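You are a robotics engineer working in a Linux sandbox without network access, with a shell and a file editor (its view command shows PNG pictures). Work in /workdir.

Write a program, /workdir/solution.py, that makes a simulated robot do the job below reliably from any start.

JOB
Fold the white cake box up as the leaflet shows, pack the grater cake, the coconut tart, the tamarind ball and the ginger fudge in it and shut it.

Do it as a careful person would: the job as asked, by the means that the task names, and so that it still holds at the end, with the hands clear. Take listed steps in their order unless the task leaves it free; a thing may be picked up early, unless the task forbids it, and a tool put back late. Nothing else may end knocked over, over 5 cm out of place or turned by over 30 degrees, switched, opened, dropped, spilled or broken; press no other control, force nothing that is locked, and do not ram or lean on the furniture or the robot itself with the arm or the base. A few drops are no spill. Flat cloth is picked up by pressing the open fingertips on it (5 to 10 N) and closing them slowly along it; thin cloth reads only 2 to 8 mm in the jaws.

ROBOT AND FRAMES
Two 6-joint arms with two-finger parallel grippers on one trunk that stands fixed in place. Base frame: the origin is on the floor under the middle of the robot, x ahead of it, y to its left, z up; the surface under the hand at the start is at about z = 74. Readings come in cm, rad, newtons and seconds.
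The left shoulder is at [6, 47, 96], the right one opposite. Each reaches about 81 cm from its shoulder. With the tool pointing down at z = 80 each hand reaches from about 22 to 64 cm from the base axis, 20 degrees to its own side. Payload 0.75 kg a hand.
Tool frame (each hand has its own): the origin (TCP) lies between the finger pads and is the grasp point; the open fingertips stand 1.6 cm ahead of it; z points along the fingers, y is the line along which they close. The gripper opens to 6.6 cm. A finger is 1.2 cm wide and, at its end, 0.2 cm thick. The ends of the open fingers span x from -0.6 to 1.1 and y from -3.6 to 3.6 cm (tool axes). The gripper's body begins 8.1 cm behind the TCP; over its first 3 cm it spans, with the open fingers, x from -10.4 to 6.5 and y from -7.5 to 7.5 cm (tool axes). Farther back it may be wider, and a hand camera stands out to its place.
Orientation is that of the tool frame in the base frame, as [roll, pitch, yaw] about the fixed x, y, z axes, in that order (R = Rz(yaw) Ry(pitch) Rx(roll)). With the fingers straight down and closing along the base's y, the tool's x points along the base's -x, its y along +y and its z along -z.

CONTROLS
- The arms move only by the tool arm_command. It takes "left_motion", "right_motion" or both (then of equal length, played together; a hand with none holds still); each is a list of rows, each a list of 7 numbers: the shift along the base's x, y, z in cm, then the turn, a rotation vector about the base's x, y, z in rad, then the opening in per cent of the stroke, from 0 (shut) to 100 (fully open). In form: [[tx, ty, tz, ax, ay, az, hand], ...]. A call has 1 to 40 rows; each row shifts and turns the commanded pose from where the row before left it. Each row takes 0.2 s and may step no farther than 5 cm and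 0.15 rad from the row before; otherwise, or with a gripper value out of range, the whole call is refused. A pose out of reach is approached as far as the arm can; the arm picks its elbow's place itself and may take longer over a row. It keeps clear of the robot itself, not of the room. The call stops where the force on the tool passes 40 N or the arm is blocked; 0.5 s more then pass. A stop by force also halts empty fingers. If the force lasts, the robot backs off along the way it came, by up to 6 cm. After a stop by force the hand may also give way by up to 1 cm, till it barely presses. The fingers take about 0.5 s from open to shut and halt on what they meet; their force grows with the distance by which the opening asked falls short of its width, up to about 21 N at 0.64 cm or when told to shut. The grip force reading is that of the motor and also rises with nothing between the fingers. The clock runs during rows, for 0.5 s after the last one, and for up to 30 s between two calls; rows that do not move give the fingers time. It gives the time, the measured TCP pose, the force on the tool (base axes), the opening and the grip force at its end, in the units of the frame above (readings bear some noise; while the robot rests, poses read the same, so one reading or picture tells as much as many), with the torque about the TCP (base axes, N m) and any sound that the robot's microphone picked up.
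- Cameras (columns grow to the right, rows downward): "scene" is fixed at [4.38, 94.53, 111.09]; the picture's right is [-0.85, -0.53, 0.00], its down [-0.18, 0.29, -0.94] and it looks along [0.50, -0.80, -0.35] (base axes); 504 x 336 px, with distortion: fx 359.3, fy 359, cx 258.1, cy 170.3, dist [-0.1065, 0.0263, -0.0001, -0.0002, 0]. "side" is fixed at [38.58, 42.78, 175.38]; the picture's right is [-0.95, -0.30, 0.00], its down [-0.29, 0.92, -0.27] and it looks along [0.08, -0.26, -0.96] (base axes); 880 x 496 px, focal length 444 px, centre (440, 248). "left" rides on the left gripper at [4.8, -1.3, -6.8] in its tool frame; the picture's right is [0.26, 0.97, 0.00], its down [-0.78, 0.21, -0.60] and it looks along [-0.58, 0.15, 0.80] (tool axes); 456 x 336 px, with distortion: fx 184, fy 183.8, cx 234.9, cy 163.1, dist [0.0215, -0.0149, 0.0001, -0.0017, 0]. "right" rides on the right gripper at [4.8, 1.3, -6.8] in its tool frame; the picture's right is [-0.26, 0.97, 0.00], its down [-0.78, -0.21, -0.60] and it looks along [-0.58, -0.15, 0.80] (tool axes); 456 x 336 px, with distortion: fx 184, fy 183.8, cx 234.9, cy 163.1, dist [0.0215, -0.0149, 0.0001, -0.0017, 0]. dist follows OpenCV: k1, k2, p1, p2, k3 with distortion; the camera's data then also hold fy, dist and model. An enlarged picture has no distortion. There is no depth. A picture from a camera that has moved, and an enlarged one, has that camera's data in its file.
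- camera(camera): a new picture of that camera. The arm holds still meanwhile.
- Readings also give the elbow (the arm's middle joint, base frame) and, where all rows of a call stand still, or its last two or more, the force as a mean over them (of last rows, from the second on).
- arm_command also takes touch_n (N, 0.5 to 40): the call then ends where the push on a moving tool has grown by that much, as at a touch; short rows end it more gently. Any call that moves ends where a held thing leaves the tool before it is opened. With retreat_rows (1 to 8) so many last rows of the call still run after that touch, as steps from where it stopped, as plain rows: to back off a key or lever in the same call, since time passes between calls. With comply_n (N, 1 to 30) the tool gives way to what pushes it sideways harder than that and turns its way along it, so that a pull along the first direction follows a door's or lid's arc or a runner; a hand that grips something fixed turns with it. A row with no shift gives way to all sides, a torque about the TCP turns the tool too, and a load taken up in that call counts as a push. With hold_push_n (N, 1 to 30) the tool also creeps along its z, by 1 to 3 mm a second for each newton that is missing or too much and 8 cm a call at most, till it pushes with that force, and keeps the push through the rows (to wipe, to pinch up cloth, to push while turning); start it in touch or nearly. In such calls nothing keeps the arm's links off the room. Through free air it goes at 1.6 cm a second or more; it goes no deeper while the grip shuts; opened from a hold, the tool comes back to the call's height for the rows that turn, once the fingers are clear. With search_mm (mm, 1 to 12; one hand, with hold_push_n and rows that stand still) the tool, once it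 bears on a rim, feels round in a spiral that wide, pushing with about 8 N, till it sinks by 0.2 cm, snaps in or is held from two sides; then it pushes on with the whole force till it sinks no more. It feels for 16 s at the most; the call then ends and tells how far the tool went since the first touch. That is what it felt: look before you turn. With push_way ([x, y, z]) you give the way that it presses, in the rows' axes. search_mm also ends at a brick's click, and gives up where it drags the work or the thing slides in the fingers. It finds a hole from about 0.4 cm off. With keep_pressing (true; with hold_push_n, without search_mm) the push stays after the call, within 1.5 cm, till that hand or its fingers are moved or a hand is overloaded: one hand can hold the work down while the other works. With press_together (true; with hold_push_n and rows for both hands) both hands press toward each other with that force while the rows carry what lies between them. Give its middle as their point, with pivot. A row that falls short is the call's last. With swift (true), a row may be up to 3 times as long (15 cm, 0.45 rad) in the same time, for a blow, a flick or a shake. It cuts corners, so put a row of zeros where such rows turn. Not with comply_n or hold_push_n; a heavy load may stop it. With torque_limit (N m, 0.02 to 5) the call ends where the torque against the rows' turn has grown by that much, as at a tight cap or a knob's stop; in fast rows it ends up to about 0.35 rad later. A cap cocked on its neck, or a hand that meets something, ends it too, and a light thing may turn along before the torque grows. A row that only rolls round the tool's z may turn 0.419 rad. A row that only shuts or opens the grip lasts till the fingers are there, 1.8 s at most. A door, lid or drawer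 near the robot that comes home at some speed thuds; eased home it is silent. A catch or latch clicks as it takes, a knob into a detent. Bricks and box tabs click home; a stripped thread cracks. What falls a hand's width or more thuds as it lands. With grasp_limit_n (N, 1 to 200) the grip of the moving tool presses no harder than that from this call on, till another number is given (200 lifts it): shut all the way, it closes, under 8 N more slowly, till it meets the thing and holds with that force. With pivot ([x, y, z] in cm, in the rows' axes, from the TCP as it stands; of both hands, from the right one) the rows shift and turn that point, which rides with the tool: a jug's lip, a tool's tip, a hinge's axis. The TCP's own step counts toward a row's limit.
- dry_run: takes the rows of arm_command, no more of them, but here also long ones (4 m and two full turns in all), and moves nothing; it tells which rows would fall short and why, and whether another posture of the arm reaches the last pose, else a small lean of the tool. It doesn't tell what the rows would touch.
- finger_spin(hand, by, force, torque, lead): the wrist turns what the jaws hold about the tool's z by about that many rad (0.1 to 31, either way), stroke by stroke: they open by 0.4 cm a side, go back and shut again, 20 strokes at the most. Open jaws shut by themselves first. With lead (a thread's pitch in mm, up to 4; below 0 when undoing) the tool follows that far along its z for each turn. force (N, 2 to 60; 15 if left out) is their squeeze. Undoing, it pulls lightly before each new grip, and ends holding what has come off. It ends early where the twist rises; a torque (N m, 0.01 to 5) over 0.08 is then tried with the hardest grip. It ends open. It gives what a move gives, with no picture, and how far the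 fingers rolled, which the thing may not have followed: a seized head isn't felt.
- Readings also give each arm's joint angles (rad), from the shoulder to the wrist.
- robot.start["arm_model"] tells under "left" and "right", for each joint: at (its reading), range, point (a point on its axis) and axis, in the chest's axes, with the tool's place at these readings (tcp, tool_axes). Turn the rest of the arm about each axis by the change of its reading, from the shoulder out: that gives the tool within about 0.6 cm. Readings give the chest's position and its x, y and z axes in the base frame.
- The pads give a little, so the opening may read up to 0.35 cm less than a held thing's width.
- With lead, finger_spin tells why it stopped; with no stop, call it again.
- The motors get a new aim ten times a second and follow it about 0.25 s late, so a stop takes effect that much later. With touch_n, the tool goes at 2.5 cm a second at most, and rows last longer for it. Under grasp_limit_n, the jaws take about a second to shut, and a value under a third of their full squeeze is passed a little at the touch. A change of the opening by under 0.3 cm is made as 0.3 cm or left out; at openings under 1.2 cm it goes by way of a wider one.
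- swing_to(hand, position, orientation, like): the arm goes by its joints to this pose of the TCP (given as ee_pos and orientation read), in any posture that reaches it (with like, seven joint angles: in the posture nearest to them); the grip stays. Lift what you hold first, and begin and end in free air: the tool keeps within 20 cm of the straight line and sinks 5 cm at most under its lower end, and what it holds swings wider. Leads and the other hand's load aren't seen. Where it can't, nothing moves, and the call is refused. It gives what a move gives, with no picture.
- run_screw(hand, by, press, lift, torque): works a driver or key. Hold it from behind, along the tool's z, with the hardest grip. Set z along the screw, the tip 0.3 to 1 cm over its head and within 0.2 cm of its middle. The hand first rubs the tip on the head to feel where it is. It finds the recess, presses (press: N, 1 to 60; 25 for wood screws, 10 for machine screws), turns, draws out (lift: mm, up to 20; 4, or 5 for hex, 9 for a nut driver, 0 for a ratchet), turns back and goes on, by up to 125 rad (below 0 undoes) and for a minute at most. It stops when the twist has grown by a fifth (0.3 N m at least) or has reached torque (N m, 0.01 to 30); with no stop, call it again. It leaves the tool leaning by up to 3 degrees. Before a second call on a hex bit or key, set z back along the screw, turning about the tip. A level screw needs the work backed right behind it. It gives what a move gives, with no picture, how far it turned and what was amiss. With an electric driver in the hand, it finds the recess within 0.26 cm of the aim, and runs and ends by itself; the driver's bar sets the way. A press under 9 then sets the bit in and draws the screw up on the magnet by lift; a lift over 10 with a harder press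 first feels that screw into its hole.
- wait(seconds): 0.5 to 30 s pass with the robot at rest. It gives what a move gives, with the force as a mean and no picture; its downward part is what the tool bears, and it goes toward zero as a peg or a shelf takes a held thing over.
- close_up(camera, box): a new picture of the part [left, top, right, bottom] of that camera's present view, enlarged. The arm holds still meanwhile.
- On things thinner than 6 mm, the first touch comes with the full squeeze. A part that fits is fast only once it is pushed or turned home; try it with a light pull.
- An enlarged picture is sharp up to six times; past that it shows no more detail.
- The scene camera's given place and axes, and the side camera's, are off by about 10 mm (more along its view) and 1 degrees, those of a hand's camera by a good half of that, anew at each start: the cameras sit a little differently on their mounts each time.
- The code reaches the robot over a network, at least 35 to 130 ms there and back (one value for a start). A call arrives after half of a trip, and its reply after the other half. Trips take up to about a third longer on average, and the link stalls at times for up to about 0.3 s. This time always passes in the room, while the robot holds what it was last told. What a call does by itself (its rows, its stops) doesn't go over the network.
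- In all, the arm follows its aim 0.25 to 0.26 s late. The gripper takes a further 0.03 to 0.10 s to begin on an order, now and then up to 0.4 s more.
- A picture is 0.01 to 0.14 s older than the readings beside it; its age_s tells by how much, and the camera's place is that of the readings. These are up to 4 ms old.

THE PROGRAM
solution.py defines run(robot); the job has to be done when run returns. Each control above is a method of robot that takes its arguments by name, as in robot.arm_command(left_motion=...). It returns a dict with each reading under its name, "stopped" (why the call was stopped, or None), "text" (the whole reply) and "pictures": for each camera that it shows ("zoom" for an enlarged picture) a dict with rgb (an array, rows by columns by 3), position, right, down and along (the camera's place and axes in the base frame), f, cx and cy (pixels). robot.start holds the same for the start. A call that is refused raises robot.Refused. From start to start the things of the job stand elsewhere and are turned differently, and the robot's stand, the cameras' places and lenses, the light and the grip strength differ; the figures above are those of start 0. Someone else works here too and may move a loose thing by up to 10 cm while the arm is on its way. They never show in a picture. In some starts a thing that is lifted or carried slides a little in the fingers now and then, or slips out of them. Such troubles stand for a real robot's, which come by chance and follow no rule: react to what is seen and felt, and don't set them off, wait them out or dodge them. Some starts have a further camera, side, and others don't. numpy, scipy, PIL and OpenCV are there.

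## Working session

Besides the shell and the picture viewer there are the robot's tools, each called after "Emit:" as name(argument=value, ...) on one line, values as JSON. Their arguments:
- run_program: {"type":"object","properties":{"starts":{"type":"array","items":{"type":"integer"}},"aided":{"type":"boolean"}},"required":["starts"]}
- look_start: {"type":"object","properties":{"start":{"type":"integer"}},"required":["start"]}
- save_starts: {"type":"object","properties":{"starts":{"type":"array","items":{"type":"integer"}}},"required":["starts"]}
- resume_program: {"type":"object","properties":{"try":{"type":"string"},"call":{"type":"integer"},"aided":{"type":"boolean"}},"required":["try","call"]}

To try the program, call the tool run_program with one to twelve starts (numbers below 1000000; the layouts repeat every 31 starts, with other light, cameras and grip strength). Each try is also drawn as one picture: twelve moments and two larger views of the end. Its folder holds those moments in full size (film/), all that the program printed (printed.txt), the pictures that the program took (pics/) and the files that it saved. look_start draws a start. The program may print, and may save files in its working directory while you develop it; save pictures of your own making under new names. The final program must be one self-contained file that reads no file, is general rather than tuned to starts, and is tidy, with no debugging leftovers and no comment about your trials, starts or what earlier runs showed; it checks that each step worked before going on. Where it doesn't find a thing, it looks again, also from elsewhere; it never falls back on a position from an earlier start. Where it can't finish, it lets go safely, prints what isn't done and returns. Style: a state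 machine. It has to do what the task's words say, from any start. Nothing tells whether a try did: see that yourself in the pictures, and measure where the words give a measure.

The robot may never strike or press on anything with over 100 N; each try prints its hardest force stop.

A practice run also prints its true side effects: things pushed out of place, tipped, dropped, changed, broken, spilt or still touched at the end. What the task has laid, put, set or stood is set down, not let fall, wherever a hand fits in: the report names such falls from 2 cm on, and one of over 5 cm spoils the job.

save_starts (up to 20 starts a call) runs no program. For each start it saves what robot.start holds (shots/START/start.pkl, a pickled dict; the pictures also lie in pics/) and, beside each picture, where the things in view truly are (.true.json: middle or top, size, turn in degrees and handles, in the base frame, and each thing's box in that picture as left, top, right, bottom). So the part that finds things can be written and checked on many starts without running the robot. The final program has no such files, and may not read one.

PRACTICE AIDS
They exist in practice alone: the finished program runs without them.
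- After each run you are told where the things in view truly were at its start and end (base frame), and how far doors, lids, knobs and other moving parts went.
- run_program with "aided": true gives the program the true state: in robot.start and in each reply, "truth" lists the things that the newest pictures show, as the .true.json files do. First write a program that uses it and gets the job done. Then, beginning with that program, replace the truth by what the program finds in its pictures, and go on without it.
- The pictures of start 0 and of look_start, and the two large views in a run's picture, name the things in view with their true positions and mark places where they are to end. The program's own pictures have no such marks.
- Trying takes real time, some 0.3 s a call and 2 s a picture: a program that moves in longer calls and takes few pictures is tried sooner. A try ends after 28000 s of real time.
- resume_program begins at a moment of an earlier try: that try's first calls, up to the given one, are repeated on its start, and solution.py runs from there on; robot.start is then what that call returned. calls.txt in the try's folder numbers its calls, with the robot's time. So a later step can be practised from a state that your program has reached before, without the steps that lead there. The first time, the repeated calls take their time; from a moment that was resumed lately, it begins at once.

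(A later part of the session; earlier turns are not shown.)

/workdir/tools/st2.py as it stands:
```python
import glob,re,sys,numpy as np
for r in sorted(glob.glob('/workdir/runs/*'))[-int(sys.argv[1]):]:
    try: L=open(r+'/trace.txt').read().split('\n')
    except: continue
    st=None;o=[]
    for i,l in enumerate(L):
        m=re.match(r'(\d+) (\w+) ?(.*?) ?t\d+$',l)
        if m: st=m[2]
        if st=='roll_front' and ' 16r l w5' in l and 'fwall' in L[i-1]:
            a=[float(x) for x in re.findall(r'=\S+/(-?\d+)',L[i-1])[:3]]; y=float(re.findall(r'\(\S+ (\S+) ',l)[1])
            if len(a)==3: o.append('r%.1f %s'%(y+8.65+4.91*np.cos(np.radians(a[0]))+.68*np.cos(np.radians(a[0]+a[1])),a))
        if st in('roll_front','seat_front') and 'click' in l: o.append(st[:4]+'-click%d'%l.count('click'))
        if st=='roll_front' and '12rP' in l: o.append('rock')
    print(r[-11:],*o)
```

Emit:
run_program(starts=[3,4,10,11,18,25,27,28,29,30], aided=true)

```text
start 3: the program ran to its end; ended at 1036 s after 670 calls; force stops 0; side effects: none; picture: runs/181_start3/film.png
truly, at the start (base frame, cm): white cake box middle [51.9, 30.7, 74.1], turned -27.0 degrees; grater cake middle [50.8, 1.3, 75.5], turned -138.0 degrees; white cake box inside top [52.0, 30.8, 74.3], turned -27.0 degrees; coconut tart middle [44.5, -3.6, 75.4], turned -142.0 degrees; tamarind ball middle [56.0, -5.3, 75.7], turned -142.0 degrees; ginger fudge middle [49.7, -10.2, 75.4], turned -62.0 degrees; white cake box left front ear middle [37.4, 25.5, 74.1], turned to -0.0 degrees (shut 90.0, open 0.0); white cake box inner wall middle [44.3, 15.8, 74.1], turned to 0.0 degrees (shut 90.0, open 0.0); white cake box wall top middle [45.6, 18.3, 74.1], turned to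 -0.0 degrees (shut 90.0, open 0.0); white cake box front wall middle [46.8, 20.8, 74.1], turned to -0.0 degrees (shut 90.0, open 0.0); cooling tray middle [50.2, -4.5, 74.6], turned -142.0 degrees; white cake box left side middle [42.5, 35.5, 74.1], turned to 0.0 degrees (shut 90.0, open 0.0); white cake box right front ear middle [56.2, 15.8, 74.1], turned to -0.0 degrees (shut 90.0, open 0.0); white cake box right side middle [61.4, 25.8, 74.1], turned to 0.0 degrees (shut 90.0, open 0.0); white cake box left back ear middle [47.6, 45.3, 74.1], turned to 0.0 degrees (shut 90.0, open 0.0); white cake box back wall middle [57.0, 40.5, 74.1], turned to -0.0 degrees (shut 90.0, open 0.0)
truly, at the end (base frame, cm): white cake box middle [36.2, 14.2, 74.1], turned -11.0 degrees; white cake box inside top [36.2, 14.4, 74.3], turned -11.0 degrees; white cake box left back ear middle [32.4, 23.5, 76.6], turned to 89.5 degrees (shut 90.0, open 0.0); white cake box back wall middle [37.8, 22.9, 76.6], turned to 87.6 degrees (shut 90.0, open 0.0); white cake box lid middle [36.3, 14.9, 78.7], turned to 94.7 degrees (shut 90.0, open 0.0); white cake box left lid wing middle [29.1, 16.1, 76.8], turned to 101.8 degrees (shut 90.0, open 0.0); white cake box wall top middle [34.6, 6.0, 79.1], turned to 82.6 degrees (shut 90.0, open 0.0); cooling tray middle [49.9, -4.2, 74.6], turned -140.0 degrees; white cake box left side middle [28.2, 15.8, 76.6], turned to 89.6 degrees (shut 90.0, open 0.0); white cake box front wall middle [34.6, 5.7, 76.6], turned to 89.5 degrees (shut 90.0, open 0.0); white cake box inner wall middle [34.7, 6.4, 76.7], turned to 96.5 degrees (shut 90.0, open 0.0); white cake box lid flap middle [34.8, 6.9, 76.4], turned to 85.0 degrees (shut 90.0, open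 0.0); white cake box right lid wing middle [43.5, 13.3, 76.8], turned to 101.8 degrees (shut 90.0, open 0.0); white cake box right side middle [44.2, 12.7, 76.6], turned to 89.9 degrees (shut 90.0, open 0.0); cracked valve middle [37.0, -53.0, 75.0], turned -90.0 degrees
truly, parts that move: white cake box left front ear turns from 90 (shut) to 0 (open) degrees: -0 at the start, -28.9 to 157.8 on the way, 89.6 at the end; white cake box inner wall turns from 90 (shut) to 0 (open) degrees: 0 at the start, -11.9 to 109.1 on the way, 96.5 at the end; white cake box wall top turns from 90 (shut) to 0 (open) degrees: -0 at the start, -3.3 to 97.7 on the way, 82.6 at the end; white cake box front wall turns from 90 (shut) to 0 (open) degrees: -0 at the start, -6.4 to 91.4 on the way, 89.5 at the end; white cake box left side turns from 90 (shut) to 0 (open) degrees: 0 at the start, 0 to 148.6 on the way, 89.6 at the end; white cake box right front ear turns from 90 (shut) to 0 (open) degrees: -0 at the start, -29.1 to 154.4 on the way, 89.6 at the end; white cake box right side turns from 90 (shut) to 0 (open) degrees: 0 at the start, 0 to 148.7 on the way, 89.9 at the end; white cake box left back ear turns from 90 (shut) to 0 (open) degrees: 0 at the start, -29.4 to 156 on the way, 89.5 at the end

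start 4: the program ran to its end; ended at 980 s after 639 calls; force stops 0; side effects: none; picture: runs/181_start4/film.png
truly, at the start (base frame, cm): white cake box middle [47.5, 29.6, 74.1], turned -20.0 degrees; grater cake middle [51.9, -15.6, 75.5], turned -52.0 degrees; white cake box inside top [47.6, 29.7, 74.3], turned -20.0 degrees; coconut tart middle [56.4, -22.3, 75.4], turned -56.0 degrees; tamarind ball middle [58.9, -10.9, 75.7], turned -56.0 degrees; ginger fudge middle [63.4, -17.5, 75.4], turned 24.0 degrees; white cake box left front ear middle [33.7, 22.7, 74.1], turned to -0.0 degrees (shut 90.0, open 0.0); white cake box front wall middle [43.7, 19.1, 74.1], turned to -0.0 degrees (shut 90.0, open 0.0); white cake box left side middle [37.5, 33.2, 74.1], turned to 0.0 degrees (shut 90.0, open 0.0); white cake box wall top middle [42.7, 16.5, 74.1], turned to -0.0 degrees (shut 90.0, open 0.0); white cake box inner wall middle [41.7, 13.9, 74.1], turned to 0.0 degrees (shut 90.0, open 0.0); white cake box right front ear middle [53.6, 15.4, 74.1], turned to -0.0 degrees (shut 90.0, open 0.0); white cake box right side middle [57.5, 25.9, 74.1], turned to 0.0 degrees (shut 90.0, open 0.0); white cake box left back ear middle [41.4, 43.6, 74.1], turned to 0.0 degrees (shut 90.0, open 0.0); white cake box back wall middle [51.3, 40.0, 74.1], turned to -0.0 degrees (shut 90.0, open 0.0); white cake box right back ear middle [61.3, 36.3, 74.1], turned to 0.0 degrees (shut 90.0, open 0.0)
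truly, at the end (base frame, cm): white cake box middle [36.6, 12.2, 74.1], turned -14.0 degrees; white cake box inside top [36.6, 12.4, 74.3], turned -14.0 degrees; coconut tart middle [32.8, 9.4, 75.3], turned -30.0 degrees; tamarind ball middle [39.2, 8.2, 75.6], turned -29.0 degrees; ginger fudge middle [34.2, 15.5, 75.3], turned 75.0 degrees; white cake box left back ear middle [33.3, 21.6, 76.6], turned to 89.4 degrees (shut 90.0, open 0.0); white cake box back wall middle [38.7, 20.7, 76.6], turned to 87.6 degrees (shut 90.0, open 0.0); white cake box wall top middle [34.6, 4.1, 79.1], turned to 87.8 degrees (shut 90.0, open 0.0); white cake box right front ear middle [39.7, 2.9, 76.6], turned to 89.6 degrees (shut 90.0, open 0.0); white cake box right back ear middle [43.8, 19.0, 76.6], turned to 89.4 degrees (shut 90.0, open 0.0); white cake box front wall middle [34.6, 3.7, 76.6], turned to 89.4 degrees (shut 90.0, open 0.0); white cake box inner wall middle [34.7, 4.4, 76.7], turned to 91.3 degrees (shut 90.0, open 0.0); white cake box lid flap middle [34.8, 4.9, 76.4], turned to 85.0 degrees (shut 90.0, open 0.0); cooling tray middle [57.6, -16.6, 74.6], turned -56.0 degrees; white cake box lid middle [36.8, 12.9, 78.7], turned to 94.7 degrees (shut 90.0, open 0.0); white cake box left lid wing middle [29.6, 14.3, 76.8], turned to 102.0 degrees (shut 90.0, open 0.0)
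truly, parts that move: white cake box left front ear turns from 90 (shut) to 0 (open) degrees: -0 at the start, -57.7 to 157.3 on the way, 89.6 at the end; white cake box front wall turns from 90 (shut) to 0 (open) degrees: -0 at the start, -6.5 to 91.1 on the way, 89.4 at the end; white cake box left side turns from 90 (shut) to 0 (open) degrees: 0 at the start, 0 to 156.4 on the way, 89.7 at the end; white cake box wall top turns from 90 (shut) to 0 (open) degrees: -0 at the start, -3.4 to 97.4 on the way, 87.8 at the end; white cake box inner wall turns from 90 (shut) to 0 (open) degrees: 0 at the start, -8.4 to 108.9 on the way, 91.3 at the end; white cake box right front ear turns from 90 (shut) to 0 (open) degrees: -0 at the start, -29.4 to 157.4 on the way, 89.6 at the end; white cake box right side turns from 90 (shut) to 0 (open) degrees: 0 at the start, 0 to 148.8 on the way, 89.8 at the end; white cake box left back ear turns from 90 (shut) to 0 (open) degrees: 0 at the start, -58.1 to 156.8 on the way, 89.4 at the end

start 10: the program ran to its end; ended at 1168 s after 771 calls; force stops 0; side effects: none; picture: runs/181_start10/film.png
truly, at the start (base frame, cm): white cake box middle [47.7, 29.3, 74.1], turned 35.0 degrees; grater cake middle [43.5, 1.4, 75.5], turned -133.0 degrees; white cake box inside top [47.6, 29.5, 74.3], turned 35.0 degrees; coconut tart middle [37.7, -4.1, 75.4], turned -137.0 degrees; tamarind ball middle [49.3, -4.7, 75.7], turned -137.0 degrees; ginger fudge middle [43.5, -10.2, 75.4], turned -57.0 degrees; cooling tray middle [43.5, -4.4, 74.6], turned -137.0 degrees; white cake box left side middle [39.0, 23.2, 74.1], turned to 0.0 degrees (shut 90.0, open 0.0); white cake box back wall middle [41.3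, 38.4, 74.1], turned to -0.0 degrees (shut 90.0, open 0.0); white cake box left back ear middle [32.7, 32.3, 74.1], turned to 0.0 degrees (shut 90.0, open 0.0); white cake box front wall middle [54.1, 20.2, 74.1], turned to -0.0 degrees (shut 90.0, open 0.0); white cake box left front ear middle [45.5, 14.0, 74.1], turned to -0.0 degrees (shut 90.0, open 0.0); white cake box right side middle [56.4, 35.5, 74.1], turned to 0.0 degrees (shut 90.0, open 0.0); white cake box wall top middle [55.7, 18.0, 74.1], turned to -0.0 degrees (shut 90.0, open 0.0); white cake box right back ear middle [50.0, 44.5, 74.1], turned to 0.0 degrees (shut 90.0, open 0.0); white cake box inner wall middle [57.3, 15.7, 74.1], turned to 0.0 degrees (shut 90.0, open 0.0)
truly, at the end (base frame, cm): white cake box middle [36.1, 19.4, 74.1], turned -11.0 degrees; white cake box inside top [36.1, 19.5, 74.3], turned -11.0 degrees; white cake box left back ear middle [32.3, 28.6, 76.6], turned to 89.4 degrees (shut 90.0, open 0.0); white cake box back wall middle [37.7, 28.0, 76.6], turned to 87.6 degrees (shut 90.0, open 0.0); white cake box lid middle [36.2, 20.1, 78.7], turned to 94.7 degrees (shut 90.0, open 0.0); white cake box left lid wing middle [29.0, 21.2, 76.8], turned to 101.9 degrees (shut 90.0, open 0.0); cooling tray middle [43.6, -4.9, 74.6], turned -136.0 degrees; white cake box left side middle [28.0, 20.9, 76.6], turned to 89.6 degrees (shut 90.0, open 0.0); white cake box right lid wing middle [43.3, 18.5, 76.8], turned to 101.9 degrees (shut 90.0, open 0.0); white cake box right side middle [44.1, 17.9, 76.6], turned to 89.6 degrees (shut 90.0, open 0.0); white cake box wall top middle [34.5, 11.2, 79.1], turned to 85.4 degrees (shut 90.0, open 0.0); white cake box lid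 flap middle [34.7, 12.0, 76.4], turned to 85.0 degrees (shut 90.0, open 0.0); white cake box inner wall middle [34.6, 11.5, 76.7], turned to 93.7 degrees (shut 90.0, open 0.0); white cake box front wall middle [34.5, 10.8, 76.6], turned to 89.4 degrees (shut 90.0, open 0.0)
truly, parts that move: white cake box left side turns from 90 (shut) to 0 (open) degrees: 0 at the start, 0 to 157.7 on the way, 89.6 at the end; white cake box back wall turns from 90 (shut) to 0 (open) degrees: -0 at the start, -2.7 to 90.5 on the way, 87.6 at the end; white cake box left back ear turns from 90 (shut) to 0 (open) degrees: 0 at the start, -61.7 to 156.7 on the way, 89.4 at the end; white cake box front wall turns from 90 (shut) to 0 (open) degrees: -0 at the start, -8.5 to 90.6 on the way, 89.4 at the end; white cake box left front ear turns from 90 (shut) to 0 (open) degrees: -0 at the start, -61.3 to 156.5 on the way, 89.6 at the end; white cake box right side turns from 90 (shut) to 0 (open) degrees: 0 at the start, 0 to 149.1 on the way, 89.6 at the end; white cake box wall top turns from 90 (shut) to 0 (open) degrees: -0 at the start, -3.5 to 97.3 on the way, 85.4 at the end; white cake box right back ear turns from 90 (shut) to 0 (open) degrees: 0 at the start, -31.6 to 160.8 on the way, 89.4 at the end

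start 11: the program ran to its end; ended at 1041 s after 686 calls; force stops 0; side effects: none; picture: runs/181_start11/film.png
truly, at the start (base frame, cm): white cake box middle [51.6, 41.8, 74.1], turned 10.0 degrees; grater cake middle [42.9, -8.3, 75.5], turned -16.0 degrees; white cake box inside top [51.5, 42.0, 74.3], turned 10.0 degrees; coconut tart middle [50.4, -11.1, 75.4], turned -20.0 degrees; tamarind ball middle [45.8, -0.5, 75.7], turned -20.0 degrees; ginger fudge middle [53.3, -3.2, 75.4], turned 60.0 degrees; white cake box left side middle [41.1, 40.0, 74.1], turned to 0.0 degrees (shut 90.0, open 0.0); white cake box left front ear middle [43.1, 28.9, 74.1], turned to -0.0 degrees (shut 90.0, open 0.0); white cake box front wall middle [53.5, 30.9, 74.1], turned to -0.0 degrees (shut 90.0, open 0.0); white cake box wall top middle [54.0, 28.1, 74.1], turned to -0.0 degrees (shut 90.0, open 0.0); white cake box left back ear middle [39.2, 50.9, 74.1], turned to 0.0 degrees (shut 90.0, open 0.0); white cake box inner wall middle [54.4, 25.4, 74.1], turned to 0.0 degrees (shut 90.0, open 0.0); white cake box back wall middle [49.6, 52.8, 74.1], turned to -0.0 degrees (shut 90.0, open 0.0); white cake box right side middle [62.0, 43.7, 74.1], turned to 0.0 degrees (shut 90.0, open 0.0); white cake box right front ear middle [63.9, 32.6, 74.1], turned to -0.0 degrees (shut 90.0, open 0.0); white cake box right back ear middle [60.1, 54.6, 74.1], turned to 0.0 degrees (shut 90.0, open 0.0)
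truly, at the end (base frame, cm): white cake box middle [36.5, 18.6, 74.1], turned -13.0 degrees; white cake box inside top [36.6, 18.7, 74.3], turned -13.0 degrees; white cake box back wall middle [38.6, 27.1, 76.6], turned to 87.6 degrees (shut 90.0, open 0.0); white cake box lid middle [36.7, 19.3, 78.7], turned to 94.7 degrees (shut 90.0, open 0.0); white cake box left lid wing middle [29.5, 20.7, 76.8], turned to 100.5 degrees (shut 90.0, open 0.0); white cake box left side middle [28.6, 20.5, 76.6], turned to 89.6 degrees (shut 90.0, open 0.0); cooling tray middle [47.9, -5.9, 74.6], turned -19.0 degrees; white cake box right lid wing middle [44.0, 17.2, 76.8], turned to 92.4 degrees (shut 90.0, open 0.0); white cake box right side middle [44.4, 16.7, 76.6], turned to 90.1 degrees (shut 90.0, open 0.0); white cake box wall top middle [34.6, 10.5, 79.1], turned to 88.4 degrees (shut 90.0, open 0.0); white cake box left front ear middle [29.5, 11.7, 76.6], turned to 89.6 degrees (shut 90.0, open 0.0); white cake box lid flap middle [34.8, 11.3, 76.4], turned to 85.0 degrees (shut 90.0, open 0.0); white cake box inner wall middle [34.7, 10.8, 76.7], turned to 90.7 degrees (shut 90.0, open 0.0); white cake box front wall middle [34.5, 10.1, 76.6], turned to 89.4 degrees (shut 90.0, open 0.0); cracked valve middle [37.0, -53.0, 75.0], turned -90.0 degrees
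truly, parts that move: white cake box left side turns from 90 (shut) to 0 (open) degrees: 0 at the start, 0 to 154 on the way, 89.6 at the end; white cake box left front ear turns from 90 (shut) to 0 (open) degrees: -0 at the start, -49.7 to 156.9 on the way, 89.6 at the end; white cake box front wall turns from 90 (shut) to 0 (open) degrees: -0 at the start, -7.7 to 90.6 on the way, 89.4 at the end; white cake box wall top turns from 90 (shut) to 0 (open) degrees: -0 at the start, -2.6 to 98.2 on the way, 88.4 at the end; white cake box left back ear turns from 90 (shut) to 0 (open) degrees: 0 at the start, -50.2 to 158 on the way, 89.5 at the end; white cake box inner wall turns from 90 (shut) to 0 (open) degrees: 0 at the start, -9.5 to 109.3 on the way, 90.7 at the end; white cake box back wall turns from 90 (shut) to 0 (open) degrees: -0 at the start, -2.7 to 90.5 on the way, 87.6 at the end; white cake box right side turns from 90 (shut) to 0 (open) degrees: 0 at the start, 0 to 148.1 on the way, 90.1 at the end

start 18: the program ran to its end; ended at 1242 s after 811 calls; force stops 0; side effects: ginger fudge was let fall 4 cm into its place; picture: runs/181_start18/film.png
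truly, at the start (base frame, cm): white cake box middle [52.9, 35.3, 74.1], turned -8.0 degrees; grater cake middle [52.9, 2.2, 75.5], turned -160.0 degrees; white cake box inside top [53.0, 35.5, 74.3], turned -8.0 degrees; coconut tart middle [45.2, 0.1, 75.4], turned -164.0 degrees; tamarind ball middle [55.2, -5.9, 75.7], turned -164.0 degrees; ginger fudge middle [47.5, -8.0, 75.4], turned -84.0 degrees; white cake box left side middle [42.4, 36.8, 74.1], turned to 0.0 degrees (shut 90.0, open 0.0); white cake box left front ear middle [40.9, 25.7, 74.1], turned to -0.0 degrees (shut 90.0, open 0.0); white cake box left back ear middle [44.0, 47.8, 74.1], turned to 0.0 degrees (shut 90.0, open 0.0); white cake box front wall middle [51.4, 24.3, 74.1], turned to -0.0 degrees (shut 90.0, open 0.0); white cake box back wall middle [54.5, 46.3, 74.1], turned to -0.0 degrees (shut 90.0, open 0.0); cooling tray middle [50.2, -2.9, 74.6], turned -164.0 degrees; white cake box wall top middle [51.0, 21.5, 74.1], turned to -0.0 degrees (shut 90.0, open 0.0); white cake box inner wall middle [50.6, 18.8, 74.1], turned to 0.0 degrees (shut 90.0, open 0.0); white cake box left lid wing middle [46.6, 58.5, 74.1], turned to 0.0 degrees (shut 90.0, open 0.0); white cake box right side middle [63.5, 33.8, 74.1], turned to 0.0 degrees (shut 90.0, open 0.0)
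truly, at the end (base frame, cm): white cake box middle [41.1, 20.4, 74.1], turned -9.0 degrees; white cake box inside top [41.1, 20.6, 74.3], turned -9.0 degrees; white cake box back wall middle [42.5, 29.1, 76.6], turned to 87.6 degrees (shut 90.0, open 0.0); white cake box lid middle [41.2, 21.1, 78.7], turned to 94.7 degrees (shut 90.0, open 0.0); white cake box left lid wing middle [33.9, 22.1, 76.8], turned to 101.7 degrees (shut 90.0, open 0.0); white cake box left side middle [33.0, 21.8, 76.6], turned to 89.6 degrees (shut 90.0, open 0.0); white cake box right back ear middle [47.8, 27.8, 76.6], turned to 89.4 degrees (shut 90.0, open 0.0); cooling tray middle [49.8, -2.6, 74.6], turned -164.0 degrees; white cake box right lid wing middle [48.4, 19.7, 76.8], turned to 101.8 degrees (shut 90.0, open 0.0); white cake box wall top middle [39.7, 12.2, 79.1], turned to 88.9 degrees (shut 90.0, open 0.0); white cake box right side middle [49.1, 19.1, 76.6], turned to 89.7 degrees (shut 90.0, open 0.0); white cake box lid flap middle [39.8, 13.0, 76.4], turned to 85.0 degrees (shut 90.0, open 0.0); white cake box inner wall middle [39.8, 12.6, 76.6], turned to 90.2 degrees (shut 90.0, open 0.0); white cake box front wall middle [39.7, 11.9, 76.6], turned to 89.4 degrees (shut 90.0, open 0.0); cracked valve middle [42.0, -53.0, 75.0], turned -90.0 degrees
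truly, parts that move: white cake box left side turns from 90 (shut) to 0 (open) degrees: 0 at the start, 0 to 148.4 on the way, 89.6 at the end; white cake box left front ear turns from 90 (shut) to 0 (open) degrees: -0 at the start, -28.1 to 158.8 on the way, 89.6 at the end; white cake box left back ear turns from 90 (shut) to 0 (open) degrees: 0 at the start, -28.7 to 159.6 on the way, 89.5 at the end; white cake box front wall turns from 90 (shut) to 0 (open) degrees: -0 at the start, -6.1 to 90.8 on the way, 89.4 at the end; white cake box back wall turns from 90 (shut) to 0 (open) degrees: -0 at the start, -2.7 to 90.5 on the way, 87.6 at the end; white cake box wall top turns from 90 (shut) to 0 (open) degrees: -0 at the start, -2.8 to 97.3 on the way, 88.9 at the end; white cake box inner wall turns from 90 (shut) to 0 (open) degrees: 0 at the start, -7.6 to 108.9 on the way, 90.2 at the end; white cake box left lid wing turns from 90 (shut) to 0 (open) degrees: 0 at the start, 0 to 172 on the way, 101.7 at the end

start 25: the program ran to its end; ended at 1063 s after 713 calls; force stops 1, the hardest at 40 N; side effects: none; picture: runs/181_start25/film.png
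truly, at the start (base frame, cm): white cake box middle [36.8, 28.4, 74.1], turned -19.0 degrees; grater cake middle [39.7, -7.8, 75.5], turned -45.0 degrees; white cake box inside top [36.9, 28.6, 74.3], turned -19.0 degrees; coconut tart middle [45.0, -13.9, 75.4], turned -49.0 degrees; tamarind ball middle [46.1, -2.3, 75.7], turned -49.0 degrees; ginger fudge middle [51.3, -8.3, 75.4], turned 31.0 degrees; white cake box wall top middle [32.2, 15.3, 74.1], turned to -0.0 degrees (shut 90.0, open 0.0); white cake box inner wall middle [31.3, 12.7, 74.1], turned to 0.0 degrees (shut 90.0, open 0.0); white cake box front wall middle [33.1, 18.0, 74.1], turned to -0.0 degrees (shut 90.0, open 0.0); white cake box right front ear middle [43.1, 14.3, 74.1], turned to -0.0 degrees (shut 90.0, open 0.0); white cake box left front ear middle [23.1, 21.4, 74.1], turned to -0.0 degrees (shut 90.0, open 0.0); white cake box right side middle [46.8, 24.9, 74.1], turned to 0.0 degrees (shut 90.0, open 0.0); white cake box left side middle [26.8, 32.0, 74.1], turned to 0.0 degrees (shut 90.0, open 0.0); white cake box back wall middle [40.5, 38.9, 74.1], turned to -0.0 degrees (shut 90.0, open 0.0); cooling tray middle [45.5, -8.1, 74.6], turned -49.0 degrees; white cake box right back ear middle [50.5, 35.4, 74.1], turned to 0.0 degrees (shut 90.0, open 0.0)
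truly, at the end (base frame, cm): white cake box middle [35.8, 13.0, 74.1], turned -11.0 degrees; white cake box inside top [35.8, 13.2, 74.3], turned -11.0 degrees; cooling tray middle [45.4, -8.2, 74.6], turned -49.0 degrees; white cake box left back ear middle [32.0, 22.2, 76.6], turned to 89.5 degrees (shut 90.0, open 0.0); white cake box back wall middle [37.4, 21.6, 76.6], turned to 87.6 degrees (shut 90.0, open 0.0); white cake box wall top middle [34.2, 4.8, 79.1], turned to 83.3 degrees (shut 90.0, open 0.0); white cake box lid middle [35.9, 13.7, 78.7], turned to 94.7 degrees (shut 90.0, open 0.0); white cake box front wall middle [34.2, 4.5, 76.6], turned to 89.5 degrees (shut 90.0, open 0.0); white cake box inner wall middle [34.3, 5.2, 76.7], turned to 95.8 degrees (shut 90.0, open 0.0); white cake box left lid wing middle [28.7, 14.8, 76.8], turned to 102.0 degrees (shut 90.0, open 0.0); white cake box lid flap middle [34.4, 5.6, 76.4], turned to 85.0 degrees (shut 90.0, open 0.0); white cake box left side middle [27.7, 14.5, 76.6], turned to 89.6 degrees (shut 90.0, open 0.0); white cake box right lid wing middle [43.0, 12.1, 76.8], turned to 102.1 degrees (shut 90.0, open 0.0); white cake box right side middle [43.8, 11.5, 76.6], turned to 90.0 degrees (shut 90.0, open 0.0)
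truly, parts that move: white cake box wall top turns from 90 (shut) to 0 (open) degrees: -0 at the start, -3.5 to 97.7 on the way, 83.3 at the end; white cake box inner wall turns from 90 (shut) to 0 (open) degrees: 0 at the start, -8.5 to 106.8 on the way, 95.8 at the end; white cake box front wall turns from 90 (shut) to 0 (open) degrees: -0 at the start, -7.2 to 90.6 on the way, 89.5 at the end; white cake box right front ear turns from 90 (shut) to 0 (open) degrees: -0 at the start, -29 to 158.4 on the way, 89.6 at the end; white cake box left front ear turns from 90 (shut) to 0 (open) degrees: -0 at the start, -57.3 to 157.2 on the way, 89.6 at the end; white cake box right side turns from 90 (shut) to 0 (open) degrees: 0 at the start, 0 to 148.7 on the way, 90 at the end; white cake box left side turns from 90 (shut) to 0 (open) degrees: 0 at the start, 0 to 156.6 on the way, 89.6 at the end; white cake box back wall turns from 90 (shut) to 0 (open) degrees: -0 at the start, -2.8 to 90.5 on the way, 87.6 at the end

start 27: the program ran to its end; ended at 1031 s after 668 calls; force stops 0; side effects: none; picture: runs/181_start27/film.png
truly, at the start (base frame, cm): white cake box middle [47.6, 32.9, 74.1], turned 6.0 degrees; grater cake middle [52.3, -2.8, 75.5], turned 180.0 degrees; white cake box inside top [47.6, 33.1, 74.3], turned 6.0 degrees; coconut tart middle [44.4, -2.2, 75.4], turned 176.0 degrees; tamarind ball middle [51.7, -11.2, 75.7], turned 176.0 degrees; ginger fudge middle [43.7, -10.6, 75.4], turned -104.0 degrees; cracked valve middle [37.0, -58.0, 75.0], turned -90.0 degrees; new valve middle [45.0, -67.0, 75.0], turned -90.0 degrees; white cake box left side middle [37.0, 31.7, 74.1], turned to 0.0 degrees (shut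 90.0, open 0.0); pump piston middle [60.0, -75.0, 81.9], turned -90.0 degrees; white cake box left back ear middle [35.8, 42.7, 74.1], turned to 0.0 degrees (shut 90.0, open 0.0); white cake box left front ear middle [38.3, 20.5, 74.1], turned to -0.0 degrees (shut 90.0, open 0.0); white cake box front wall middle [48.8, 21.8, 74.1], turned to -0.0 degrees (shut 90.0, open 0.0); white cake box back wall middle [46.3, 44.0, 74.1], turned to -0.0 degrees (shut 90.0, open 0.0); pump head plate middle [38.0, -92.0, 74.6], turned -90.0 degrees; white cake box wall top middle [49.2, 19.1, 74.1], turned to -0.0 degrees (shut 90.0, open 0.0)
truly, at the end (base frame, cm): white cake box middle [36.7, 16.1, 74.1], turned -11.0 degrees; white cake box inside top [36.7, 16.3, 74.3], turned -11.0 degrees; white cake box back wall middle [38.4, 24.7, 76.6], turned to 87.6 degrees (shut 90.0, open 0.0); white cake box right back ear middle [43.6, 23.3, 76.6], turned to 89.4 degrees (shut 90.0, open 0.0); cooling tray middle [46.9, -6.6, 74.6], turned 176.0 degrees; white cake box lid middle [36.8, 16.8, 78.7], turned to 94.7 degrees (shut 90.0, open 0.0); white cake box left lid wing middle [29.6, 18.0, 76.8], turned to 102.1 degrees (shut 90.0, open 0.0); white cake box left side middle [28.7, 17.7, 76.6], turned to 89.6 degrees (shut 90.0, open 0.0); white cake box right lid wing middle [44.0, 15.2, 76.8], turned to 100.0 degrees (shut 90.0, open 0.0); white cake box wall top middle [35.1, 7.9, 79.1], turned to 88.8 degrees (shut 90.0, open 0.0); white cake box right side middle [44.7, 14.6, 76.6], turned to 90.0 degrees (shut 90.0, open 0.0); white cake box front wall middle [35.0, 7.6, 76.6], turned to 89.4 degrees (shut 90.0, open 0.0); white cake box inner wall middle [35.2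, 8.3, 76.6], turned to 90.3 degrees (shut 90.0, open 0.0); white cake box lid flap middle [35.3, 8.7, 76.4], turned to 85.0 degrees (shut 90.0, open 0.0); leaflet middle [76.3, 39.5, 87.3], turned -92.0 degrees; cracked valve middle [37.0, -58.0, 75.0], turned -90.0 degrees
truly, parts that move: white cake box left side turns from 90 (shut) to 0 (open) degrees: 0 at the start, 0 to 159.9 on the way, 89.6 at the end; white cake box left back ear turns from 90 (shut) to 0 (open) degrees: 0 at the start, -69.6 to 157.3 on the way, 89.5 at the end; white cake box left front ear turns from 90 (shut) to 0 (open) degrees: -0 at the start, -69.3 to 158.5 on the way, 89.6 at the end; white cake box front wall turns from 90 (shut) to 0 (open) degrees: -0 at the start, -5.8 to 91.3 on the way, 89.4 at the end; white cake box back wall turns from 90 (shut) to 0 (open) degrees: -0 at the start, -2.8 to 90.5 on the way, 87.6 at the end; white cake box wall top turns from 90 (shut) to 0 (open) degrees: -0 at the start, -2.6 to 98.3 on the way, 88.8 at the end; white cake box right side turns from 90 (shut) to 0 (open) degrees: 0 at the start, 0 to 148.3 on the way, 90 at the end; white cake box inner wall turns from 90 (shut) to 0 (open) degrees: 0 at the start, -10.1 to 108.4 on the way, 90.3 at the end

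start 28: the program ran to its end; ended at 1034 s after 670 calls; force stops 0; side effects: none; picture: runs/181_start28/film.png
truly, at the start (base frame, cm): white cake box middle [45.6, 29.1, 74.1], turned -19.0 degrees; grater cake middle [45.0, -1.0, 75.5], turned -108.0 degrees; white cake box inside top [45.7, 29.2, 74.3], turned -19.0 degrees; coconut tart middle [42.0, -8.5, 75.4], turned -112.0 degrees; tamarind ball middle [52.8, -4.2, 75.7], turned -112.0 degrees; ginger fudge middle [49.8, -11.6, 75.4], turned -32.0 degrees; cooling tray middle [47.4, -6.3, 74.6], turned -112.0 degrees; white cake box left side middle [35.6, 32.5, 74.1], turned to 0.0 degrees (shut 90.0, open 0.0); white cake box left front ear middle [31.9, 21.9, 74.1], turned to -0.0 degrees (shut 90.0, open 0.0); white cake box front wall middle [42.0, 18.5, 74.1], turned to -0.0 degrees (shut 90.0, open 0.0); white cake box wall top middle [41.1, 15.9, 74.1], turned to -0.0 degrees (shut 90.0, open 0.0); white cake box inner wall middle [40.2, 13.3, 74.1], turned to 0.0 degrees (shut 90.0, open 0.0); white cake box left back ear middle [39.2, 43.0, 74.1], turned to 0.0 degrees (shut 90.0, open 0.0); white cake box back wall middle [49.2, 39.6, 74.1], turned to -0.0 degrees (shut 90.0, open 0.0); white cake box right side middle [55.7, 25.6, 74.1], turned to 0.0 degrees (shut 90.0, open 0.0); white cake box right front ear middle [52.0, 15.0, 74.1], turned to -0.0 degrees (shut 90.0, open 0.0)
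truly, at the end (base frame, cm): white cake box middle [36.3, 18.1, 74.1], turned -12.0 degrees; white cake box inside top [36.3, 18.2, 74.3], turned -12.0 degrees; white cake box back wall middle [38.1, 26.6, 76.6], turned to 87.6 degrees (shut 90.0, open 0.0); white cake box right back ear middle [43.3, 25.1, 76.6], turned to 89.4 degrees (shut 90.0, open 0.0); white cake box lid middle [36.4, 18.7, 78.7], turned to 94.7 degrees (shut 90.0, open 0.0); white cake box left lid wing middle [29.2, 20.0, 76.8], turned to 102.1 degrees (shut 90.0, open 0.0); white cake box left side middle [28.3, 19.8, 76.6], turned to 89.6 degrees (shut 90.0, open 0.0); cooling tray middle [47.9, -6.3, 74.6], turned -112.0 degrees; white cake box right lid wing middle [43.5, 17.0, 76.8], turned to 102.1 degrees (shut 90.0, open 0.0); white cake box right side middle [44.3, 16.4, 76.6], turned to 89.8 degrees (shut 90.0, open 0.0); white cake box wall top middle [34.5, 9.9, 79.1], turned to 88.6 degrees (shut 90.0, open 0.0); white cake box lid flap middle [34.7, 10.7, 76.4], turned to 85.0 degrees (shut 90.0, open 0.0); white cake box inner wall middle [34.6, 10.3, 76.7], turned to 90.6 degrees (shut 90.0, open 0.0); white cake box front wall middle [34.5, 9.6, 76.6], turned to 89.4 degrees (shut 90.0, open 0.0); cracked valve middle [37.0, -58.0, 75.0], turned -90.0 degrees
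truly, parts that move: white cake box left side turns from 90 (shut) to 0 (open) degrees: 0 at the start, 0 to 153.6 on the way, 89.6 at the end; white cake box left front ear turns from 90 (shut) to 0 (open) degrees: -0 at the start, -48.4 to 154.8 on the way, 89.6 at the end; white cake box front wall turns from 90 (shut) to 0 (open) degrees: -0 at the start, -3.1 to 90.7 on the way, 89.4 at the end; white cake box wall top turns from 90 (shut) to 0 (open) degrees: -0 at the start, -6.6 to 97.1 on the way, 88.6 at the end; white cake box inner wall turns from 90 (shut) to 0 (open) degrees: 0 at the start, -5.8 to 109 on the way, 90.6 at the end; white cake box left back ear turns from 90 (shut) to 0 (open) degrees: 0 at the start, -48.9 to 156.3 on the way, 89.5 at the end; white cake box back wall turns from 90 (shut) to 0 (open) degrees: -0 at the start, -2.7 to 90.5 on the way, 87.6 at the end; white cake box right side turns from 90 (shut) to 0 (open) degrees: 0 at the start, 0 to 149 on the way, 89.8 at the end

start 29: the program ran to its end; ended at 1006 s after 636 calls; force stops 0; side effects: none; picture: runs/181_start29/film.png
truly, at the start (base frame, cm): white cake box middle [51.1, 35.1, 74.1], turned -6.0 degrees; grater cake middle [54.3, -12.4, 75.5], turned 119.0 degrees; white cake box inside top [51.1, 35.3, 74.3], turned -6.0 degrees; coconut tart middle [51.0, -5.2, 75.4], turned 115.0 degrees; tamarind ball middle [46.7, -15.9, 75.7], turned 115.0 degrees; ginger fudge middle [43.4, -8.7, 75.4], turned -165.0 degrees; white cake box left side middle [40.5, 36.2, 74.1], turned to 0.0 degrees (shut 90.0, open 0.0); white cake box left front ear middle [39.4, 25.0, 74.1], turned to -0.0 degrees (shut 90.0, open 0.0); white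 cake box front wall middle [49.9, 24.0, 74.1], turned to -0.0 degrees (shut 90.0, open 0.0); white cake box wall top middle [49.6, 21.3, 74.1], turned to -0.0 degrees (shut 90.0, open 0.0); white cake box left back ear middle [41.7, 47.2, 74.1], turned to 0.0 degrees (shut 90.0, open 0.0); white cake box inner wall middle [49.3, 18.5, 74.1], turned to 0.0 degrees (shut 90.0, open 0.0); white cake box back wall middle [52.2, 46.2, 74.1], turned to -0.0 degrees (shut 90.0, open 0.0); white cake box right side middle [61.6, 34.0, 74.1], turned to 0.0 degrees (shut 90.0, open 0.0); white cake box right front ear middle [60.5, 22.8, 74.1], turned to -0.0 degrees (shut 90.0, open 0.0); cooling tray middle [48.9, -10.6, 74.6], turned 115.0 degrees
truly, at the end (base frame, cm): white cake box middle [35.9, 12.1, 74.1], turned -10.0 degrees; grater cake middle [39.4, 13.3, 75.4], turned 168.0 degrees; white cake box inside top [36.0, 12.3, 74.3], turned -10.0 degrees; coconut tart middle [32.4, 9.3, 75.3], turned 144.0 degrees; tamarind ball middle [38.4, 8.0, 75.6], turned 142.0 degrees; ginger fudge middle [33.4, 15.0, 75.3], turned -99.0 degrees; cooling tray middle [48.9, -10.5, 74.6], turned 115.0 degrees; white cake box left back ear middle [32.1, 21.3, 76.6], turned to 89.5 degrees (shut 90.0, open 0.0); white cake box back wall middle [37.5, 20.7, 76.6], turned to 87.6 degrees (shut 90.0, open 0.0); white cake box wall top middle [34.4, 3.9, 79.1], turned to 89.6 degrees (shut 90.0, open 0.0); white cake box right front ear middle [39.6, 3.0, 76.6], turned to 89.6 degrees (shut 90.0, open 0.0); white cake box front wall middle [34.4, 3.6, 76.6], turned to 89.4 degrees (shut 90.0, open 0.0); white cake box right back ear middle [42.8, 19.3, 76.6], turned to 89.5 degrees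 (shut 90.0, open 0.0); white cake box inner wall middle [34.5, 4.3, 76.6], turned to 89.6 degrees (shut 90.0, open 0.0); white cake box lid flap middle [34.6, 4.7, 76.4], turned to 85.0 degrees (shut 90.0, open 0.0); white cake box left front ear middle [29.3, 4.9, 76.6], turned to 89.6 degrees (shut 90.0, open 0.0)
truly, parts that move: white cake box left side turns from 90 (shut) to 0 (open) degrees: 0 at the start, 0 to 150.8 on the way, 89.6 at the end; white cake box left front ear turns from 90 (shut) to 0 (open) degrees: -0 at the start, -37.7 to 160.9 on the way, 89.6 at the end; white cake box front wall turns from 90 (shut) to 0 (open) degrees: -0 at the start, -5.6 to 90.8 on the way, 89.4 at the end; white cake box wall top turns from 90 (shut) to 0 (open) degrees: -0 at the start, -3.3 to 97.4 on the way, 89.6 at the end; white cake box left back ear turns from 90 (shut) to 0 (open) degrees: 0 at the start, -38.2 to 156 on the way, 89.5 at the end; white cake box inner wall turns from 90 (shut) to 0 (open) degrees: 0 at the start, -3.2 to 101.1 on the way, 89.6 at the end; white cake box back wall turns from 90 (shut) to 0 (open) degrees: -0 at the start, -2.7 to 90.5 on the way, 87.6 at the end; white cake box right side turns from 90 (shut) to 0 (open) degrees: 0 at the start, 0 to 147.1 on the way, 89.6 at the end

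start 30: the program ran to its end; ended at 1028 s after 673 calls; force stops 0; side effects: none; picture: runs/181_start30/film.png
truly, at the start (base frame, cm): white cake box middle [40.9, 25.5, 74.1], turned -13.0 degrees; grater cake middle [49.4, -16.2, 75.5], turned 69.0 degrees; white cake box inside top [40.9, 25.7, 74.3], turned -13.0 degrees; coconut tart middle [52.8, -8.9, 75.4], turned 65.0 degrees; tamarind ball middle [41.8, -12.6, 75.7], turned 65.0 degrees; ginger fudge middle [45.2, -5.3, 75.4], turned 145.0 degrees; cooling tray middle [47.3, -10.7, 74.6], turned 65.0 degrees; white cake box inner wall middle [37.3, 9.3, 74.1], turned to 0.0 degrees (shut 90.0, open 0.0); white cake box left side middle [30.5, 27.8, 74.1], turned to 0.0 degrees (shut 90.0, open 0.0); white cake box back wall middle [43.3, 36.4, 74.1], turned to -0.0 degrees (shut 90.0, open 0.0); white cake box front wall middle [38.5, 14.7, 74.1], turned to -0.0 degrees (shut 90.0, open 0.0); white cake box right side middle [51.2, 23.2, 74.1], turned to 0.0 degrees (shut 90.0, open 0.0); white cake box wall top middle [37.9, 11.9, 74.1], turned to -0.0 degrees (shut 90.0, open 0.0); white cake box left back ear middle [32.9, 38.6, 74.1], turned to 0.0 degrees (shut 90.0, open 0.0); white cake box left front ear middle [28.1, 16.8, 74.1], turned to -0.0 degrees (shut 90.0, open 0.0); white cake box right back ear middle [53.6, 34.0, 74.1], turned to 0.0 degrees (shut 90.0, open 0.0)
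truly, at the end (base frame, cm): white cake box middle [36.3, 13.9, 74.1], turned -15.0 degrees; white cake box inside top [36.3, 14.1, 74.3], turned -15.0 degrees; white cake box left back ear middle [33.1, 23.4, 76.6], turned to 89.5 degrees (shut 90.0, open 0.0); white cake box back wall middle [38.5, 22.4, 76.6], turned to 87.6 degrees (shut 90.0, open 0.0); cooling tray middle [46.6, -10.6, 74.6], turned 65.0 degrees; white cake box lid middle [36.5, 14.6, 78.7], turned to 94.7 degrees (shut 90.0, open 0.0); white cake box left lid wing middle [29.3, 16.2, 76.8], turned to 101.8 degrees (shut 90.0, open 0.0); white cake box wall top middle [34.2, 5.9, 79.1], turned to 88.0 degrees (shut 90.0, open 0.0); white cake box left side middle [28.4, 16.0, 76.6], turned to 89.6 degrees (shut 90.0, open 0.0); white cake box front wall middle [34.1, 5.5, 76.6], turned to 89.4 degrees (shut 90.0, open 0.0); white cake box inner wall middle [34.3, 6.2, 76.7], turned to 91.2 degrees (shut 90.0, open 0.0); white cake box lid flap middle [34.4, 6.7, 76.4], turned to 85.0 degrees (shut 90.0, open 0.0); white cake box right lid wing middle [43.5, 12.5, 76.8], turned to 102.1 degrees (shut 90.0, open 0.0); white cake box right side middle [44.2, 11.9, 76.6], turned to 89.8 degrees (shut 90.0, open 0.0); leaflet middle [74.6, 34.9, 87.3], turned -95.0 degrees
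truly, parts that move: white cake box inner wall turns from 90 (shut) to 0 (open) degrees: 0 at the start, -2.1 to 109.1 on the way, 91.2 at the end; white cake box left side turns from 90 (shut) to 0 (open) degrees: 0 at the start, 0 to 150.8 on the way, 89.6 at the end; white cake box back wall turns from 90 (shut) to 0 (open) degrees: -0 at the start, -2.8 to 90.5 on the way, 87.6 at the end; white cake box front wall turns from 90 (shut) to 0 (open) degrees: -0 at the start, -7.7 to 91.1 on the way, 89.4 at the end; white cake box right side turns from 90 (shut) to 0 (open) degrees: 0 at the start, 0 to 148.3 on the way, 89.8 at the end; white cake box wall top turns from 90 (shut) to 0 (open) degrees: -0 at the start, -7 to 97.3 on the way, 88 at the end; white cake box left back ear turns from 90 (shut) to 0 (open) degrees: 0 at the start, -38.5 to 155.1 on the way, 89.5 at the end; white cake box left front ear turns from 90 (shut) to 0 (open) degrees: -0 at the start, -38 to 156.8 on the way, 89.6 at the end
```

```bash
cd /workdir; python3 tools/rep.py 10; python3 tools/st2.py 10
```

```text
181_start10 sv tray pl pl 76:lid=17/17 tf 133:Sr=98/89 160:Sl=94/93 187:El=86/86 204:Er=89/89 soft c 255:FEr=84/87 284:FEl=88/86 313:lf=50/46 337:roll=91/90 seat c 388:Wr=106/103 c 434:Wl=104/103 466:flap=60/60 back c p p p p 588:chk c 611:shut=11/9 [shut: the box is not where it was] 640:shut=19/16 [shut: the box is not where it was] 669:shut=21/16 [shut: the box is not where it was] c 711:shut=94/94 tray [The box is folded, packed and shut.]
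181_start11 sv tray pl pl pl 92:lid=16/17 tf 149:Sr=88/88 177:Sl=92/91 204:El=86/87 221:Er=88/88 soft c 271:FEr=86/86 300:FEl=89/86 330:lf=49/46 355:roll=90/90 seat c 406:Wr=94/93 c 453:Wl=101/101 485:flap=63/63 back c p p p p 604:chk c 626:shut=94/95 tray [The box is folded, packed and shut.]
181_start18 sv tray pl pl 77:lid=17/17 tf 136:Sr=90/89 163:Sl=89/88 190:El=87/88 208:Er=89/88 soft c 257:FEr=86/86 287:FEl=88/88 316:lf=48/46 340:roll=92/90 seat c 391:Wr=104/103 c 437:Wl=104/103 469:flap=55/59 back c p p [pack ginger fudge: stopped in row 4 (right hand): the held thing left the tool; the commanded pose is now the ] seek p [pack ginger fudge: stopped in row 7 (right hand): the held thing left the tool; the commanded pose is now the ] seek p p p 638:chk c 661:shut=51/52 703:shut=53/52 743:shut=95/95 tray [The box is folded, packed and shut.]
181_start25 sv tray pl pl pl 88:lid=18/17 tf 145:Sr=88/88 172:Sl=93/92 199:El=85/86 216:Er=88/87 soft c 266:FEr=90/87 295:FEl=89/86 324:lf=50/46 349:roll=89/90 seat c 401:Wr=104/103 c 448:Wl=105/103 482:flap [raise_flap lid flap: stopped in row 5 (right hand): the force on the tool passed its limit at 40 N (the readin] 498:flap=61/60 back c p p p p 629:chk c 651:shut=94/94 tray [The box is folded, packed and shut.]
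181_start27 sv tray pl pl 77:lid=16/17 tf 135:Sr=88/88 162:Sl=95/94 189:El=88/86 205:Er=87/87 soft c 256:FEr=87/86 285:FEl=90/87 315:lf=48/47 339:roll=90/90 seat c 389:Wr=102/101 c 436:Wl=104/103 468:flap=63/61 back c p p p p 586:chk c 607:shut=85/95 tray [The box is folded, packed and shut.]
181_start28 sv tray pl pl 74:lid=16/17 tf 131:Sr=89/89 159:Sl=91/91 186:El=85/86 203:Er=88/88 soft c 254:FEr=85/86 284:FEl=87/85 313:lf=48/46 338:roll=89/90 seat c 388:Wr=104/103 c 434:Wl=105/103 466:flap=64/63 back c seek p p p p 588:chk c 609:shut=93/95 tray [The box is folded, packed and shut.]
181_start29 sv pl pl 60:lid=16/17 tf 117:Sr=87/87 144:Sl=90/89 171:El=85/86 188:Er=88/87 soft c 238:FEr=86/87 268:FEl=91/88 296:lf=49/47 322:roll=89/90 seat c 371:Wr=104/103 c 418:Wl=104/103 453:flap=53/63 back c p p p p 572:chk c 593:shut=94/95 [The box is folded, packed and shut.]
181_start3 sv tray pl pl 78:lid=14/15 tf 137:Sr=88/88 164:Sl=89/88 191:El=88/86 208:Er=88/88 soft c 258:FEr=85/85 287:FEl=89/87 316:lf=48/47 340:roll=89/90 seat c 391:Wr=103/103 c 438:Wl=105/103 470:flap=64/63 back c p p p p 589:chk c 610:shut=92/95 tray [The box is folded, packed and shut.]
181_start30 sv tray pl pl 74:lid=16/17 tf 131:Sr=88/88 160:Sl=91/90 189:El=85/86 206:Er=87/87 soft c 258:FEr=87/86 287:FEl=89/86 316:lf=47/47 340:roll=89/90 seat c 391:Wr=104/103 c 439:Wl=104/103 472:flap=56/60 back c p p p p 591:chk c 612:shut=95/95 tray [The box is folded, packed and shut.]
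181_start4 sv pl pl 58:lid=16/17 tf 116:Sr=88/88 143:Sl=93/92 170:El=86/86 186:Er=88/87 soft c 237:FEr=86/87 266:FEl=89/87 297:lf=49/47 322:roll=89/90 seat c 372:Wr=104/103 c 420:Wl=105/103 452:flap=54/61 back c p p p p 572:chk c 595:shut=94/95 [The box is folded, packed and shut.]
181_start10 rock roll-click2
181_start11 rock roll-click2
181_start18 rock roll-click2
181_start25 rock roll-click2
181_start27 rock roll-click2
181_start28 rock roll-click2
181_start29 rock roll-click2
/181_start3 rock roll-click2
181_start30 rock roll-click2
/181_start4 rock roll-click2
```

```bash
cd /workdir; awk '/^611 shut/,/^669 shut/' runs/181_start10/trace.txt | cut -c1-170 | head -60
```

```text
611 shut t907
612 19r l w6.58 (-4.8 13.6 22.5) (-6.1 20.0 22.7) F -9 1 -4
613 23r r w3.00 (-1.7 -13.3 8.2) (1.3 -13.4 8.3) F 1 -1 3
617 0.89 0.3s (36.2 18.3 -11) d[-0.  -0.   0.1] 1
618 2r r w3.00 (-1.5 -13.1 8.7) (1.5 -13.1 8.7) F 3 8 -5
r [0, 48, 0] m0.13
619 4r r w3.00 (-1.2 -11.0 4.3) (1.8 -11.0 4.3) F -1 -8 6
620 2r r w3.00 (-1.6 -9.2 3.8) (1.4 -9.2 3.8) F -2 -10 5
621 30r l w0.00 (-0.5 34.4 8.6) F 2 2 4
625 0.81 0.3s (36.3 18.7 -11) d[-0.  -0.   0.1] -0
626 2r l w0.00 (-0.1 34.6 8.6) F 2 1 -5
l [0, 0] m0.53
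627 3r l w0.00 (0.0 34.1 5.3) F 2 3 4
628 2r l w0.00 (-0.0 32.0 3.6) F 2 3 4
629 22r l w0.00 (0.1 7.5 7.0) F 9 4 -5
633 0.29 2.8s (36.3 18.7 -11) d[-0.  -0.   0.1] -0 bwall=87/90 lid=34/31
shut: the box is not where it was
634 6r l w3.04 (0.2 11.8 9.4) (0.2 9.7 11.6) F -3 -1 -7
635 30r l w6.60 (-4.9 13.4 22.5) (-6.1 19.9 22.6) F 11 -1 1
636 6r r w4.50 (-2.5 -13.3 7.0) (2.0 -13.3 7.0) F 3 9 -7
637 23r r w6.60 (7.4 -39.0 22.2) (6.1 -32.5 22.2) F 8 9 0
640 0.91 4.3s (35.8 19.1 -8) d[ 0.  -0.   0.1] 0 inner=92/? bwall=39/40 lid=11/9
640 shut t955
641 3r l w6.60 (-3.6 13.2 22.4) (-4.5 19.8 22.4) F 10 -2 2
642 22r r w3.00 (-1.5 -13.3 8.2) (1.5 -13.4 8.3) F 1 2 3
646 0.67 0.8s (35.8 19.1 -8) d[-0.   0.   0.1] 0
647 2r r w3.00 (-1.4 -13.1 8.6) (1.6 -13.1 8.6) F 5 11 -7
r [0, 48, 0] m0.20
648 4r r w3.00 (-1.6 -10.9 4.5) (1.4 -10.9 4.5) F -3 -9 6
649 2r r w3.00 (-1.4 -9.3 3.8) (1.6 -9.3 3.8) F -3 -10 4
650 30r l w0.00 (-0.0 34.3 9.1) F 2 2 4
654 0.81 0.3s (35.9 19.4 -8) d[-0.  -0.1  0. ] 0
655 2r l w0.00 (-0.1 34.7 8.7) F 3 2 3
l [0, 0] m0.57
656 3r l w0.00 (-0.0 34.2 5.0) F 1 4 3
657 2r l w0.00 (0.0 32.0 3.3) F 3 3 4
658 22r l w0.00 (-0.2 7.5 7.2) F 9 4 -7
662 0.42 2.5s (35.9 19.4 -8) d[-0.1  0.   0.1] 0 bwall=87/90 lid=34/30
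shut: the box is not where it was
663 6r l w2.96 (-0.1 11.8 9.6) (-0.0 9.7 11.8) F -1 -1 -8
664 30r l w6.59 (-3.4 13.0 22.4) (-4.2 19.6 22.5) F 10 -2 2
665 6r r w4.50 (-2.4 -13.4 6.9) (2.1 -13.4 6.9) F 6 11 -7
666 23r r w6.56 (5.4 -40.0 22.2) (4.5 -33.5 22.1) F 8 10 1
669 0.89 3.7s (35.5 19.7 -5) d[ 0.  -0.1  0.1] 0 bwall=55/57 lid=19/16 flap=73/70
669 shut t1005
```

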